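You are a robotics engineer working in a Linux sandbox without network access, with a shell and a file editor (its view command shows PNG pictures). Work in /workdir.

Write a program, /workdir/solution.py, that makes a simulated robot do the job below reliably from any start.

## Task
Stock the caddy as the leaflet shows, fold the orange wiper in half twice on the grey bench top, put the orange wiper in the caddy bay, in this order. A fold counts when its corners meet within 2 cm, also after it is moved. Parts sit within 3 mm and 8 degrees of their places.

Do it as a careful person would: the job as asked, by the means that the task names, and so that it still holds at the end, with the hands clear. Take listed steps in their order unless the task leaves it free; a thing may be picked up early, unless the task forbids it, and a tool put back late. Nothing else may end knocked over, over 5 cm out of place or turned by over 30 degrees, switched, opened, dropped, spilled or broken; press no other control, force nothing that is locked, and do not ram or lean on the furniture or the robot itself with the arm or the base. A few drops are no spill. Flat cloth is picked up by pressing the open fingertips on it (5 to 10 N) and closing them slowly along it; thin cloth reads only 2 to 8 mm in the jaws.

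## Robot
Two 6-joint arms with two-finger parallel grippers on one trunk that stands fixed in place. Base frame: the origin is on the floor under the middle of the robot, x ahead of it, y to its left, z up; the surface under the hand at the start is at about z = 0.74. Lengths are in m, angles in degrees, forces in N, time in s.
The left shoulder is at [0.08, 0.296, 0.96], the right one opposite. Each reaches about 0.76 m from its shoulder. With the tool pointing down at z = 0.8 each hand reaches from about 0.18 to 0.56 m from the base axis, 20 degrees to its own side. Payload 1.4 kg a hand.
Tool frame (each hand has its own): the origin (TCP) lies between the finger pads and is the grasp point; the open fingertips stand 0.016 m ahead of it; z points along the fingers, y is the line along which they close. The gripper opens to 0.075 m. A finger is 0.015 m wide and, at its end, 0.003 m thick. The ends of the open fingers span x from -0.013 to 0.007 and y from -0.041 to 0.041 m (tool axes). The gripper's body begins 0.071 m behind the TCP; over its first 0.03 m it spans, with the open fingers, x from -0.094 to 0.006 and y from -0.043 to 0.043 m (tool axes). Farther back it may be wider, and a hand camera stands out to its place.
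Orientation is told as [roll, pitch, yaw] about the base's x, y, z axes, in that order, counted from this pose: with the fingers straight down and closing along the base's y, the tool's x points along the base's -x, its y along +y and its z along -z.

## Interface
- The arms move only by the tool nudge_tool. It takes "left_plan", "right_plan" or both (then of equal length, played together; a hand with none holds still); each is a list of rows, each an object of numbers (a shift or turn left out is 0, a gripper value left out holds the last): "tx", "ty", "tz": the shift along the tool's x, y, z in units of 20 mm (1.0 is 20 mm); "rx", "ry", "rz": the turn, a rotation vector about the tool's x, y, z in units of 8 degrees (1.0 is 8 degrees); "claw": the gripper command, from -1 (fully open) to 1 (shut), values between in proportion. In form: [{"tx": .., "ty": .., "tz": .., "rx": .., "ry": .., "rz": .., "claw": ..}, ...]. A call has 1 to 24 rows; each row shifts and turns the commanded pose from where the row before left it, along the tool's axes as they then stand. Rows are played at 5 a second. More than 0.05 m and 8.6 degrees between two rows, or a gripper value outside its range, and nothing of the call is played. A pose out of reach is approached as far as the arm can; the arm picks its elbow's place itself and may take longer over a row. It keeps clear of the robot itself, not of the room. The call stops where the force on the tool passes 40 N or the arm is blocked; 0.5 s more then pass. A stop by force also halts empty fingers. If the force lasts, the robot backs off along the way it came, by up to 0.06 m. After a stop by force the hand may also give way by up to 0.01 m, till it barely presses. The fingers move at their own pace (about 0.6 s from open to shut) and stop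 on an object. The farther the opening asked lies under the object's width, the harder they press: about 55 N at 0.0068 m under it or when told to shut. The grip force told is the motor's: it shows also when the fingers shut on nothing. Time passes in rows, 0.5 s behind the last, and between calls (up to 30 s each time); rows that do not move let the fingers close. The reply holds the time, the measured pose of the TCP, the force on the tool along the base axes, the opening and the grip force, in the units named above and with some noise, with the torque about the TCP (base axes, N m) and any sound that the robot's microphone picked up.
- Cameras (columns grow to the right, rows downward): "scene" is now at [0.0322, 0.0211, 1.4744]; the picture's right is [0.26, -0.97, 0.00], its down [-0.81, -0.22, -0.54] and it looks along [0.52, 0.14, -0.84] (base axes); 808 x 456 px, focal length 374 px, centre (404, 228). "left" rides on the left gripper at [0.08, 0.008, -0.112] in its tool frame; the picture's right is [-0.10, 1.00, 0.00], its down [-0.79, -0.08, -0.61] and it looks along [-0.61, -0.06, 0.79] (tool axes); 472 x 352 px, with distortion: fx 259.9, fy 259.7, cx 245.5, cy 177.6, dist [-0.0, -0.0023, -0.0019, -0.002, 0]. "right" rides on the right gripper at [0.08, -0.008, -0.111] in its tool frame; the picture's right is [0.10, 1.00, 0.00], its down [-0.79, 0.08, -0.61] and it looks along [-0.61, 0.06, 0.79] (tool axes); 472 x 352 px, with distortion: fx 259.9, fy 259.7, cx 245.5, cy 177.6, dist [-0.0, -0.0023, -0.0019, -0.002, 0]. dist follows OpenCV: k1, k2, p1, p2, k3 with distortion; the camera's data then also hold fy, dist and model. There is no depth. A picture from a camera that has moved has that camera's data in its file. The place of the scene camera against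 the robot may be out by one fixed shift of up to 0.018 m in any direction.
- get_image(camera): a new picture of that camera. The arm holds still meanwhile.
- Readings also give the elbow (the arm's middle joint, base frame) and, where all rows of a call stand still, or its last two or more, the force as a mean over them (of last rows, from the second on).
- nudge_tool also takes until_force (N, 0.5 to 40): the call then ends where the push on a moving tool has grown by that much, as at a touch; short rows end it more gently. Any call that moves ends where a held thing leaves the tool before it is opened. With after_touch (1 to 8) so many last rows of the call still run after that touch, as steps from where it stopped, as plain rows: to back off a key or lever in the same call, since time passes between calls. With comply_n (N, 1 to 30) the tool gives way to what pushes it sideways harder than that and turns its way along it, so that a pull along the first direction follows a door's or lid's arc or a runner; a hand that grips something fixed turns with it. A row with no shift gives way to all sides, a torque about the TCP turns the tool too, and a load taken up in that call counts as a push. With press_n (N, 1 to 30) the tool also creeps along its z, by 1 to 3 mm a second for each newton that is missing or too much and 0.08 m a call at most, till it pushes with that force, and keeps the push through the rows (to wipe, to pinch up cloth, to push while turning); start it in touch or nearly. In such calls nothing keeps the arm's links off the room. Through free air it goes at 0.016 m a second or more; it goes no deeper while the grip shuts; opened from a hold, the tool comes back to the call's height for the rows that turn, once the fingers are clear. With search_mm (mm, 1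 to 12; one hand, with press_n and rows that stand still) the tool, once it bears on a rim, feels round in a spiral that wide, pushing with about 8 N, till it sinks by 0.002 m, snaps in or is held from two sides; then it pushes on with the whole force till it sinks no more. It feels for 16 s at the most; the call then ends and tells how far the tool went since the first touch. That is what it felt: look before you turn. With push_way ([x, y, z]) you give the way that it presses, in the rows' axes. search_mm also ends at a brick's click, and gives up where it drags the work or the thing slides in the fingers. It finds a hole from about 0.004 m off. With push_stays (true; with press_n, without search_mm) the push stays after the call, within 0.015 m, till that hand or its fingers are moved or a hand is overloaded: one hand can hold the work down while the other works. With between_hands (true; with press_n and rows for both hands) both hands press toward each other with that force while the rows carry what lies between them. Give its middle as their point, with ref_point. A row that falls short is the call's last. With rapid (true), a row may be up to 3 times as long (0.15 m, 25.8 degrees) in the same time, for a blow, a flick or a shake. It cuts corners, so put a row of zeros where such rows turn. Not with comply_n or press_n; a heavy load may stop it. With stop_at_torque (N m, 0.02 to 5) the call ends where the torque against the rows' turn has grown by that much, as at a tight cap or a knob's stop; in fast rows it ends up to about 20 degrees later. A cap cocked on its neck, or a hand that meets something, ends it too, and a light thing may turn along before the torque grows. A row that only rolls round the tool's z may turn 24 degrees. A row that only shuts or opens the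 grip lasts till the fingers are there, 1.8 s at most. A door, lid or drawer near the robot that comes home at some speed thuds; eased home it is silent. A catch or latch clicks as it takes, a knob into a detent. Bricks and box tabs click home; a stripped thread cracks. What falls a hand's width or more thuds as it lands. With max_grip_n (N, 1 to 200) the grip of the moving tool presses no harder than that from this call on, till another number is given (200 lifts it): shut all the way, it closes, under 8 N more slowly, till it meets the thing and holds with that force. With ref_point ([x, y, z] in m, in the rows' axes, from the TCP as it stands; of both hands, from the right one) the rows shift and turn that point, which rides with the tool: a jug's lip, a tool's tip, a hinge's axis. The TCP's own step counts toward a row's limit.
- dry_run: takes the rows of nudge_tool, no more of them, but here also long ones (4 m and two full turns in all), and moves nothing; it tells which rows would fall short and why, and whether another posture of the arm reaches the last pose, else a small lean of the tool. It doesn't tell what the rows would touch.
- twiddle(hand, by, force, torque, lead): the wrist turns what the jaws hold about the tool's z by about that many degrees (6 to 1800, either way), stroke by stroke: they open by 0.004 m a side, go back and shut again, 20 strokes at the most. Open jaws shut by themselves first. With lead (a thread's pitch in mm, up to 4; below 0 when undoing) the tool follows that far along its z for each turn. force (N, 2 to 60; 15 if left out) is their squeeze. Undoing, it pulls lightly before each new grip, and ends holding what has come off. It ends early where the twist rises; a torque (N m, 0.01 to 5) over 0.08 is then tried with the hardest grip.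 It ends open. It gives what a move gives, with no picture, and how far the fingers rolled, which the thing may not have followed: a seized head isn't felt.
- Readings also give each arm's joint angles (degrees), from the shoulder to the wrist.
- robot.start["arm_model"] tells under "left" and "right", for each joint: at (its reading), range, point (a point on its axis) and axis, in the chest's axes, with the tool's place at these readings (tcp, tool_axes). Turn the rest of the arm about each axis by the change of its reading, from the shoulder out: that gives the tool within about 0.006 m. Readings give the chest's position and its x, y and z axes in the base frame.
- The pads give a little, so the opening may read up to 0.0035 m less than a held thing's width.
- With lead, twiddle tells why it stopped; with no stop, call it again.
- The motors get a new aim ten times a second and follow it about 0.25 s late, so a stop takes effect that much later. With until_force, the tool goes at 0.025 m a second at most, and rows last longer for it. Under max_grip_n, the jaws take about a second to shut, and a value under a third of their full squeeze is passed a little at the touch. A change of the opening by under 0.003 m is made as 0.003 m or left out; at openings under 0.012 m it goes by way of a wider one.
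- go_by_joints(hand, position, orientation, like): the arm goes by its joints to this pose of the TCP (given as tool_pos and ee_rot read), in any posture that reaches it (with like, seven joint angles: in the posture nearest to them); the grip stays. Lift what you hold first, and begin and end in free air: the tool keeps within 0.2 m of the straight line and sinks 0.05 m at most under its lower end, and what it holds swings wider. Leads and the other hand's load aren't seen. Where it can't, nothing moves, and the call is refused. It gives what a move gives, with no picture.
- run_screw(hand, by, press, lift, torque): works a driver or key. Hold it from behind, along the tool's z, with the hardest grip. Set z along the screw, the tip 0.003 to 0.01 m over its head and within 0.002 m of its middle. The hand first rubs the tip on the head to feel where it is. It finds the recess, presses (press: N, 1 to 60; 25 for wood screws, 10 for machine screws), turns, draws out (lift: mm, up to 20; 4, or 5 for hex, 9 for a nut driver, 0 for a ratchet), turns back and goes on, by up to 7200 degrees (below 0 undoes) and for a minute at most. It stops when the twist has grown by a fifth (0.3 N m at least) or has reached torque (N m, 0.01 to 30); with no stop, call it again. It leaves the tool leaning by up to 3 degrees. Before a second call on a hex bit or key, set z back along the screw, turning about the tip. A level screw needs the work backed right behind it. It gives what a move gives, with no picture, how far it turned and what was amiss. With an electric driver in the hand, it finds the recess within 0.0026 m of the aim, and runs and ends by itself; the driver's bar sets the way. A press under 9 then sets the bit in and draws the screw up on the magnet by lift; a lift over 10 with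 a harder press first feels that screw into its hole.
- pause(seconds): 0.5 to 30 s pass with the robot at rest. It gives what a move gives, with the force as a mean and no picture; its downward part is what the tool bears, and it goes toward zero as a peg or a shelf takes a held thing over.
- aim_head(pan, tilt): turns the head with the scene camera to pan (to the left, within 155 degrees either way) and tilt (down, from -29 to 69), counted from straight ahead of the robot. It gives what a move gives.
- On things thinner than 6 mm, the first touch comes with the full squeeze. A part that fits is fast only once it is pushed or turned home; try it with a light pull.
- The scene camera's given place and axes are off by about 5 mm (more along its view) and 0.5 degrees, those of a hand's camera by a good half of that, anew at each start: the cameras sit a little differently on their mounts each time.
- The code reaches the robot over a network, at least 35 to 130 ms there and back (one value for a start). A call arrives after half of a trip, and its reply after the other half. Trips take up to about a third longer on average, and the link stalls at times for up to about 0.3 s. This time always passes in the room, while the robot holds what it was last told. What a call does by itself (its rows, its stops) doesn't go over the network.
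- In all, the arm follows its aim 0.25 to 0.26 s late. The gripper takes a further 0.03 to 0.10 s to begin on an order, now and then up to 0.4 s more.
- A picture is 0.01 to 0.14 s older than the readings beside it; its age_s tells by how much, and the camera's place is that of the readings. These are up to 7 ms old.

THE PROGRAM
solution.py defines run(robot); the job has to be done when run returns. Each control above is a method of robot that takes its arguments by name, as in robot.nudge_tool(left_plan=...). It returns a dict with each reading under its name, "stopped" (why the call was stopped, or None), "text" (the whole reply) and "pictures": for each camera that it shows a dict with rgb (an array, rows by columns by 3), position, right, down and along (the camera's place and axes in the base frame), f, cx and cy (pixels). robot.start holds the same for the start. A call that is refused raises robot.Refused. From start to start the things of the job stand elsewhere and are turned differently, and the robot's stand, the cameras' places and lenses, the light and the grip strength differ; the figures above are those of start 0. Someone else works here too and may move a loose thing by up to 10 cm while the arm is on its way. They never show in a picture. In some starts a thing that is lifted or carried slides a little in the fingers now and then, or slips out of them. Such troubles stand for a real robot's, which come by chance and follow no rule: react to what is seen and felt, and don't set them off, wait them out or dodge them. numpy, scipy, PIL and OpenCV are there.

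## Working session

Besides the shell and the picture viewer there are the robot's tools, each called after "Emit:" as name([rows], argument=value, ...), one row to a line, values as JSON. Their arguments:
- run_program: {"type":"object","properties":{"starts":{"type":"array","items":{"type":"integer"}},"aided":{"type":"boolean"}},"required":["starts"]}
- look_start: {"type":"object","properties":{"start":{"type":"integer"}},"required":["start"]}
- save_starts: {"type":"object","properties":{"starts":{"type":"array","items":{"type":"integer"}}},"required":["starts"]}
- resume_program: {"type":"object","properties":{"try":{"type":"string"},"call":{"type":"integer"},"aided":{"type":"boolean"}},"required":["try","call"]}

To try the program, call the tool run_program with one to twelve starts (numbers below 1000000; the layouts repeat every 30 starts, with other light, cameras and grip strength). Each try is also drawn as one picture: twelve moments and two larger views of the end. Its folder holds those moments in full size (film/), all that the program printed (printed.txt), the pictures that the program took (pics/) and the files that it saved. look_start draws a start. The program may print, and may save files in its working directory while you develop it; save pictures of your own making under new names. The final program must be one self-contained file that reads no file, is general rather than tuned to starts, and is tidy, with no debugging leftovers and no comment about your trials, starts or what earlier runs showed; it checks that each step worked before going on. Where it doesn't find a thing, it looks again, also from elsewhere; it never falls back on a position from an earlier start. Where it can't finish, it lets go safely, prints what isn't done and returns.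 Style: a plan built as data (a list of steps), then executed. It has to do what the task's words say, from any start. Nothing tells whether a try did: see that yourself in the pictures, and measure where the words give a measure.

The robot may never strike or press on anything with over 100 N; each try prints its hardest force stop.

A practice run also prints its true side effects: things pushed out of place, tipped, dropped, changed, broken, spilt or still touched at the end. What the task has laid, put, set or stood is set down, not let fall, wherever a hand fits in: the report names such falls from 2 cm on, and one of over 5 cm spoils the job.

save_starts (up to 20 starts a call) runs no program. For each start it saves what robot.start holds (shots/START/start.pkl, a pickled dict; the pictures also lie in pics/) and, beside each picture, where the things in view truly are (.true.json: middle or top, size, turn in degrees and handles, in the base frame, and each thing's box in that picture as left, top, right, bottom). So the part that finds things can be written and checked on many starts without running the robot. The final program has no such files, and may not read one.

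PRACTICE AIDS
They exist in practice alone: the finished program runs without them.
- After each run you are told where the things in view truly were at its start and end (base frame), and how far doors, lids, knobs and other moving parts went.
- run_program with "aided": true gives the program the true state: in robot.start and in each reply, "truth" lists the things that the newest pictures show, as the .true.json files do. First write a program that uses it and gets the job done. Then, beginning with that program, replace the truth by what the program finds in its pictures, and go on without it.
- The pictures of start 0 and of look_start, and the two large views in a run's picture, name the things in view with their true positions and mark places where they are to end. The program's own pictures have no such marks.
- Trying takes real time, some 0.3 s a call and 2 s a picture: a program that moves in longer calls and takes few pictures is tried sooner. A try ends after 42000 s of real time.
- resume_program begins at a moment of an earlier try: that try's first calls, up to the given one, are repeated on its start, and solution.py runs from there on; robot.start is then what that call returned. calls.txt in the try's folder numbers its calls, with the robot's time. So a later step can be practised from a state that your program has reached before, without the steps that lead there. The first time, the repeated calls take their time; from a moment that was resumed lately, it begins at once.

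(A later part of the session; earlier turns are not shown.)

View /workdir/view/v.png

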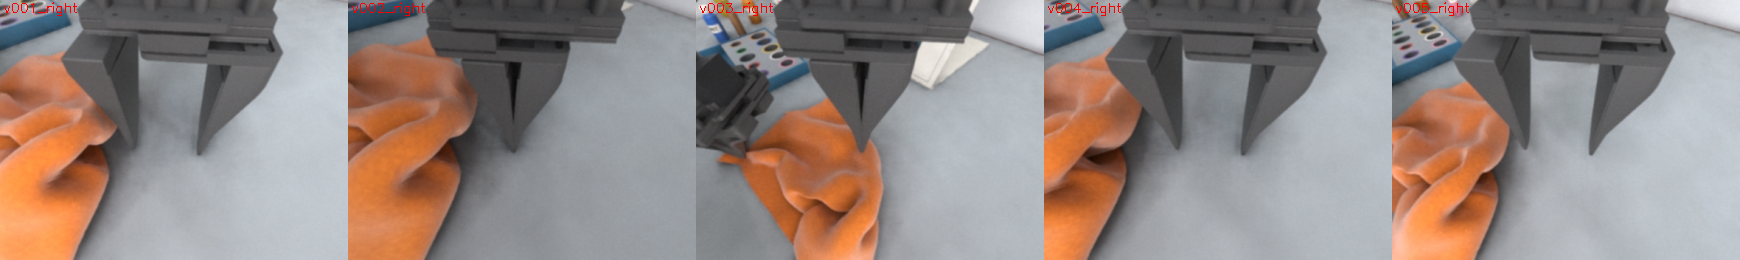

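```bash
cd /workdir/dev; ls; wc -l src/*.py
```

```text
L.sh
build.py
c1.py
c10.py
c11.py
c12.py
c12lib.py
c13.py
c2.py
c3.py
c4.py
c5.py
c6.py
c7.py
c8.py
c8lib.py
c9.py
cal.pkl
calcache.pkl
cu.py
dbg.py
e1.py
e2.py
e3.py
e4.py
e5.py
explore.py
f1.py
fit1.py
fit2.py
fit3.py
geo0.py
hand0.py
kin.py
lib.py
mock.py
mont.py
mv.py
old_wiper.py
old_wiper2.py
p1.py
p1fit.py
parts0.py
parts1.py
src
t1.py
t2.py
tips0.py
trk.py
tu.py
  106 src/00_head.py
  272 src/10_arm.py
  102 src/20_view.py
  131 src/25_things.py
  280 src/30_deck.py
  201 src/35_parts.py
  141 src/40_room.py
  292 src/60_wiper.py
 1525 total
```

```bash
cd /workdir/dev; cat src/00_head.py src/10_arm.py
```

```text
"""Stock the press care caddy, fold the orange wiper twice and lay it in the caddy's bay.

Lengths are in metres and angles in degrees unless a name says otherwise. A pose is a
4 x 4 matrix in the base frame. The arms' readings are some degrees off, so the program
first fits their errors to pictures of the caddy's deck and then works in corrected poses.
"""

from dataclasses import dataclass, field, replace
from functools import cached_property
from itertools import product

import cv2
import numpy as np
from scipy import ndimage
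from scipy.optimize import least_squares
from scipy.spatial.distance import cdist
from scipy.spatial.transform import Rotation

BENCH_Z = 0.74
UP = np.array([0.0, 0.0, 1.0])


class Trouble(Exception):
    """A step could not be done."""


# ---------------------------------------------------------------- poses


def pose_of(point, axes=np.eye(3)):
    pose = np.eye(4)
    pose[:3, :3], pose[:3, 3] = axes, point
    return pose


def small_motion(six):
    """The pose given by a shift and a rotation vector in radians."""
    return pose_of(six[:3], Rotation.from_rotvec(six[3:6]).as_matrix())


def turn_about_z(angle):
    return small_motion([0, 0, 0, 0, 0, np.radians(angle)])


def six_of(pose):
    return np.r_[pose[:3, 3], Rotation.from_matrix(pose[:3, :3]).as_rotvec()]


def between(start, end):
    """The end pose as seen from the start pose."""
    return np.linalg.solve(start, end)


def carry(pose, points):
    return np.asarray(points) @ pose[:3, :3].T + pose[:3, 3]


def shifted(pose, by):
    return pose_of(pose[:3, 3] + by, pose[:3, :3])


def blend(start, end, share):
    turn = Rotation.from_matrix(start[:3, :3].T @ end[:3, :3]).as_rotvec()
    axes = start[:3, :3] @ Rotation.from_rotvec(turn * share).as_matrix()
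    return pose_of(start[:3, 3] + share * (end[:3, 3] - start[:3, 3]), axes)


def gap(start, end):
    """Distance and angle between two poses."""
    six = six_of(between(start, end))
    return np.linalg.norm(six[:3]), np.degrees(np.linalg.norm(six[3:]))


def unit(vector):
    vector = np.asarray(vector, float)
    return vector / np.maximum(np.linalg.norm(vector, axis=-1, keepdims=True), 1e-12)


def level(heading):
    """The level unit vector with this heading."""
    angle = np.radians(heading)
    return np.stack([np.cos(angle), np.sin(angle), 0 * angle], -1)


def heading_of(vector):
    return np.degrees(np.arctan2(vector[..., 1], vector[..., 0]))


def wrapped(angle):
    return (angle + 180) % 360 - 180


def at_height(point, z):
    return np.array([point[0], point[1], z])


def tool_axes(heading, lean, roll=0.0):
    """Axes of a tool whose fingers lean from straight down toward a heading."""
    angles = np.stack(np.broadcast_arrays(roll, -np.asarray(lean), heading), -1)
    return Rotation.from_euler("xyz", angles, degrees=True).as_matrix() * [-1, 1, -1]


def tool_pose(point, heading, lean, roll=0.0):
    return pose_of(point, tool_axes(heading, lean, roll))


# ---------------------------------------------------------------- the arms

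SIDE = {"left": 1.0, "right": -1.0}
SHOULDER_OUT, UPPER_ARM, FOREARM, WRIST, HAND, TCP_ASIDE = 0.02, 0.264, 0.2522, 0.074, 0.1666, 0.044
FOREARM_BEND = np.radians(13.76)
JOINT_RANGE = np.array([[-148, 173], [-88, 118], [2, 175], [-88, 88], [2, 178], [-118, 118]], float)
PLAY = 0.16
FULL_OPENING = 0.075
FINGER_END = np.array([0.0, 0.0, 0.016])
CAMERA_PLACE = np.array([0.08, 0.0, -0.112])
# A finger from its tip up: z, the x of its sloping edge, its thickness.
FINGER_SHAPE = [(0.014, -0.010, 0.003), (0.005, -0.018, 0.004), (-0.005, -0.027, 0.005), (-0.015, -0.036, 0.007),
                (-0.027, -0.047, 0.012), (-0.040, -0.060, 0.017), (-0.057, -0.090, 0.023)]


def arm_root(hand):
    return np.array([0.06, 0.3 * SIDE[hand], 0.96])


def solve_arm(hand, points, axes):
    """Joint angles for tool points and axes, and the length that the arm has to spare."""
    side = SIDE[hand]
    tool_x, tool_z = axes[..., :, 0], axes[..., :, 2]
    wrist = points - TCP_ASIDE * tool_x - HAND * tool_z - arm_root(hand)
    swing = heading_of(wrist)
    out, across = level(swing), level(swing + 90)
    pitch = np.arctan2((tool_z * out).sum(-1), tool_z[..., 2] + 0 * swing) % (2 * np.pi)
    far = (wrist * out).sum(-1) - WRIST * np.sin(pitch) - SHOULDER_OUT
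    high = wrist[..., 2] - WRIST * np.cos(pitch)
    span = np.hypot(far, high)
    bend = np.arccos(np.clip((span**2 - UPPER_ARM**2 - FOREARM**2) / (2 * UPPER_ARM * FOREARM), -1, 1))
    shoulder = np.arctan2(far, high) - np.arctan2(FOREARM * np.sin(bend), UPPER_ARM + FOREARM * np.cos(bend))
    elbow = bend + FOREARM_BEND
    rest_x = np.cos(pitch)[..., None] * out - np.sin(pitch)[..., None] * UP
    twist = np.arctan2((np.cross(rest_x, tool_x) * tool_z).sum(-1), (rest_x * tool_x).sum(-1))
    sideways = np.pi / 2 + side * np.arcsin(np.clip((tool_z * across).sum(-1), -1, 1))
    angles = [-side * np.radians(swing), shoulder, elbow, pitch - shoulder - elbow, sideways, -side * twist]
    return np.degrees(np.stack(angles, -1)), UPPER_ARM + FOREARM - span


def in_reach(hand, points, axes, spare=0.012, room=4.0):
    angles, left_over = solve_arm(hand, points, axes)
    inside = (angles > JOINT_RANGE[:, 0] + room) & (angles < JOINT_RANGE[:, 1] - room)
    return inside.all(-1) & (left_over > spare)


def joints_at(hand, pose):
    return solve_arm(hand, pose[:3, 3], pose[:3, :3])[0]


def arm_points(hand, angles):
    """The shoulder, the elbow and the two wrist points at these joint angles."""
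    out = level(-SIDE[hand] * angles[..., :1])
    pitches = np.cumsum(np.radians(angles[..., 1:4]), -1) - [0, FOREARM_BEND, 0]
    links = (np.sin(pitches)[..., None] * out + np.cos(pitches)[..., None] * UP) * [[UPPER_ARM], [FOREARM], [WRIST]]
    return np.cumsum(np.concatenate([arm_root(hand) + SHOULDER_OUT * out, links], -2), -2)


def pose_at(hand, angles):
    side = SIDE[hand]
    points = arm_points(hand, angles)
    sideways, twist = np.radians(angles[4:])
    along, across = unit(points[3] - points[2]), level(90 - side * angles[0])
    tool_z = np.sin(sideways) * along - side * np.cos(sideways) * across
    rest_x = np.cross(across, along)
    tool_x = np.cos(twist) * rest_x - side * np.sin(twist) * np.cross(tool_z, rest_x)
    axes = np.stack([tool_x, np.cross(tool_z, tool_x), tool_z], 1)
    return pose_of(points[3] + HAND * tool_z + TCP_ASIDE * tool_x, axes)


def hand_balls(hand, opening):
    """Balls that fill the hand, in the tool's frame: rows of x, y, z and radius."""
    balls = []
    for z, far_x, thick in FINGER_SHAPE:
        for x in np.linspace(0.007 - thick / 2, far_x + thick / 2, 2 + int((0.007 - far_x) / 0.014)):
            balls += [(x, side * (opening + thick) / 2, z, thick / 2) for side in (-1, 1)]
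    balls += [(x, y, -0.076, 0.014) for x in (-0.082, -0.044, -0.006) for y in (-0.034, -0.011, 0.011, 0.034)]
    balls += [(-TCP_ASIDE, 0, z, 0.032) for z in (-0.11, -0.14, -0.17)]
    balls += [(x, 0.004 * SIDE[hand], -0.118, 0.008) for x in (0.005, 0.025, 0.045, 0.06)]
    return np.array(balls + [(0.084, 0.008 * SIDE[hand], -0.117, 0.019)])


def lowest_of(pose):
    """The height of the open hand's lowest point."""
    balls = hand_balls("left", FULL_OPENING)
    return (carry(pose, balls[:, :3])[:, 2] - balls[:, 3]).min()


def reading_error(hand, read, errors, slack=0.0):
    """The motion that takes a pose as read to the real one.

    errors holds six joint offsets and the small motion by which the arm's root is off; slack is
    where the first joint stands in its play. The other joints sag under the arm's weight.
    """
    angles = joints_at(hand, read)
    points = arm_points(hand, angles)
    out = (points - points[0]) @ level(-SIDE[hand] * angles[0])
    sag = [slack, 0.45 * out[1:].sum(), 0, 3.8 * (out[3] - out[2]), -0.2 * np.tanh((angles[4] - 90) / 15), 0]
    root = pose_of(arm_root(hand))
    real = root @ small_motion(errors[6:]) @ between(root, pose_at(hand, angles + errors[:6] + sag))
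    return real @ np.linalg.inv(pose_at(hand, angles))


@dataclass
class Arm:
    """What is known of one arm: readings, last command, fitted errors."""

    hand: str
    errors: np.ndarray = field(default_factory=lambda: np.zeros(12))
    camera_error: np.ndarray = field(default_factory=lambda: np.eye(4))
    read: np.ndarray = None
    command: np.ndarray = None
    force: np.ndarray = None
    opening: float = FULL_OPENING
    slack: float = 0.0

    def take(self, reply, way=()):
        """Take over the readings after the arm has come along a way."""
        roll, pitch, yaw = reply[f"{self.hand}_ee_rot"]
        read = tool_pose(reply[f"{self.hand}_tool_pos"], yaw, -pitch, roll)
        swings = [joints_at(self.hand, pose)[0] for pose in (read if self.read is None else self.read, *way, read)]
        swings[1:-1] = [swing for swing in swings[1:-1] if abs(swing - swings[-1]) > 0.5]
        for change in np.diff(swings):
            self.slack = np.clip(self.slack - change, -PLAY, PLAY)
        self.read = read
        self.force = np.array(reply.get(f"{self.hand}_mean force", reply[f"{self.hand}_contact_force"]))
        self.opening = reply[f"{self.hand}_opening"]

    def error_at(self, read):
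        return reading_error(self.hand, read, self.errors, self.slack)

    def as_read(self, real):
        read = real
        for _ in range(3):
            read = np.linalg.solve(self.error_at(read), real)
        return read

    @property
    def pose(self):
        return self.error_at(self.read) @ self.read

    @property
    def point(self):
        return self.pose[:3, 3]


def claw_for(opening):
    return float(np.clip(1 - 2 * opening / FULL_OPENING, -1, 1))


def row_between(start, end):
    six = six_of(between(start, end))
    values = np.r_[six[:3] / 0.02, np.degrees(six[3:]) / 8]
    return dict(zip(("tx", "ty", "tz", "rx", "ry", "rz"), values.tolist()))


class Rig:
    """The robot, moved and read in corrected poses."""

    def __init__(self, robot):
        self.robot = robot
        self.arms = {hand: Arm(hand) for hand in SIDE}
        self.scene_error = np.eye(4)
        self.take(robot.start)
        for arm in self.arms.values():
            arm.command = arm.read

    def take(self, reply, ways=None):
        for hand, arm in self.arms.items():
            arm.take(reply, (ways or {}).get(hand, ()))
        return reply

    def play(self, ways, step=0.04, opening=None, rest=0, **options):
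        """Command hands through equally many poses as read; tells why it stopped, if it did."""
        commands = {hand: [self.arms[hand].command] for hand in ways}
        for goals in zip(*ways.values()):
            starts = [commands[hand][-1] for hand in ways]
            gaps = np.array([gap(start, goal) for start, goal in zip(starts, goals)])
            count = max(1, int(np.ceil((gaps / [step, min(8.0, 400 * step)]).max() - 1e-6)))
            for hand, start, goal in zip(ways, starts, goals):
                commands[hand] += [blend(start, goal, (k + 1) / count) for k in range(count)]
        plans = {}
        for hand, poses in commands.items():
            poses += poses[-1:] * rest
            plans[hand] = [row_between(*pair) for pair in zip(poses, poses[1:])]
            if opening is not None:
                plans[hand][0]["claw"] = claw_for(opening)
        total = len(next(iter(plans.values())))
        for part in np.array_split(np.arange(total), -(-total // 24)):
            rows = {f"{hand}_plan": [plan[k] for k in part] for hand, plan in plans.items()}
            reply = self.robot.nudge_tool(**rows, **options)
            self.take(reply, {hand: [commands[hand][k] for k in part[1:]] for hand in ways if not reply["stopped"]})
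            for hand in ways:
                arm = self.arms[hand]
                arm.command = commands[hand][part[-1] + 1]
                dbg_move(self, hand, reply, options)  #dbg
                if reply["stopped"] or "press_n" in options or gap(arm.command, arm.read)[0] > 0.02:
                    arm.command = arm.read
            if reply["stopped"]:
                return reply["stopped"]
        return None

    def move(self, hand, *poses, **options):
        return self.move_together({hand: poses}, **options)

    def move_together(self, ways, **options):
        return self.play({hand: [self.arms[hand].as_read(pose) for pose in way] for hand, way in ways.items()},
                         **options)

    def push(self, hand, by, **options):
        """Shift the command, so that whatever the hand trails it by is kept."""
        return self.play({hand: [shifted(self.arms[hand].command, by)]}, **options)

    def lift_off(self, hands, height):
        """Rise after pressing, which leaves the commands at an unknown depth, and take them anew."""
        self.play({hand: [shifted(self.arms[hand].command, height * UP)] for hand in hands}, step=0.02)
        for hand in hands:
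            self.arms[hand].command = self.arms[hand].read

    def settle(self, poses, within=0.001, tries=4):
        """Lead the commands past poses until friction lets the hands come to them."""
        goals = {hand: self.arms[hand].as_read(pose) for hand, pose in poses.items()}
        for _ in range(tries):
            ways = {hand: [self.arms[hand].command @ between(self.arms[hand].read, goal)]
                    for hand, goal in goals.items() if (np.array(gap(self.arms[hand].read, goal)) > (within, 0.7)).any()}
            if ways:
                self.play(ways)

    def set_jaws(self, hand, opening, **options):
        self.push(hand, 0, opening=opening, **options)
        return self.arms[hand].opening

    def sweep(self, shifts, start, end, **options):
        """Move the fingers slowly between two openings while the hands shift; tells why it stopped."""
        count = max(1, int(abs(end - start) / 0.0035))
        plans = {}
        for hand, by in shifts.items():
            command = self.arms[hand].command
            row = row_between(command, shifted(command, by / count))
            rows = [{**row, "claw": claw_for(opening)} for opening in np.linspace(start, end, count + 1)[1:]]
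            plans[f"{hand}_plan"] = [{}] * (3 if options else 0) + rows + [{}] * 2
        reply = self.take(self.robot.nudge_tool(**plans, **options))
        for hand, by in shifts.items():
            arm = self.arms[hand]
            arm.command = arm.read if options or reply["stopped"] else shifted(arm.command, by)
            dbg_move(self, hand, reply, {})  #dbg
        return reply["stopped"]

    def swing(self, goals, **options):
        """Take hands to poses by turning their joints evenly, never sinking below both ends."""
        ways = {}
        for hand, goal in goals.items():
            arm = self.arms[hand]
            ends = arm.command, arm.as_read(goal)
            start, end = (joints_at(hand, pose) for pose in ends)
            way = [pose_at(hand, start + share * (end - start)) for share in (0.25, 0.5, 0.75)]
            floor = min(map(lowest_of, ends))
            ways[hand] = [shifted(pose, UP * max(0, floor - lowest_of(pose))) for pose in way] + [ends[1]]
        return self.play(ways, **options)

    def look(self, camera):
        view = View(self.robot.get_image(camera=camera)["pictures"][camera])
        if camera == "scene":
            view.pose = view.given @ self.scene_error
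        else:
            arm = self.arms[camera]
            view.read, view.slack, view.tool, view.opening = arm.read, arm.slack, arm.pose, arm.opening
            view.pose = arm.error_at(arm.read) @ view.given @ arm.camera_error
        dbg_view(self, camera, view)  #dbg
        return view
```

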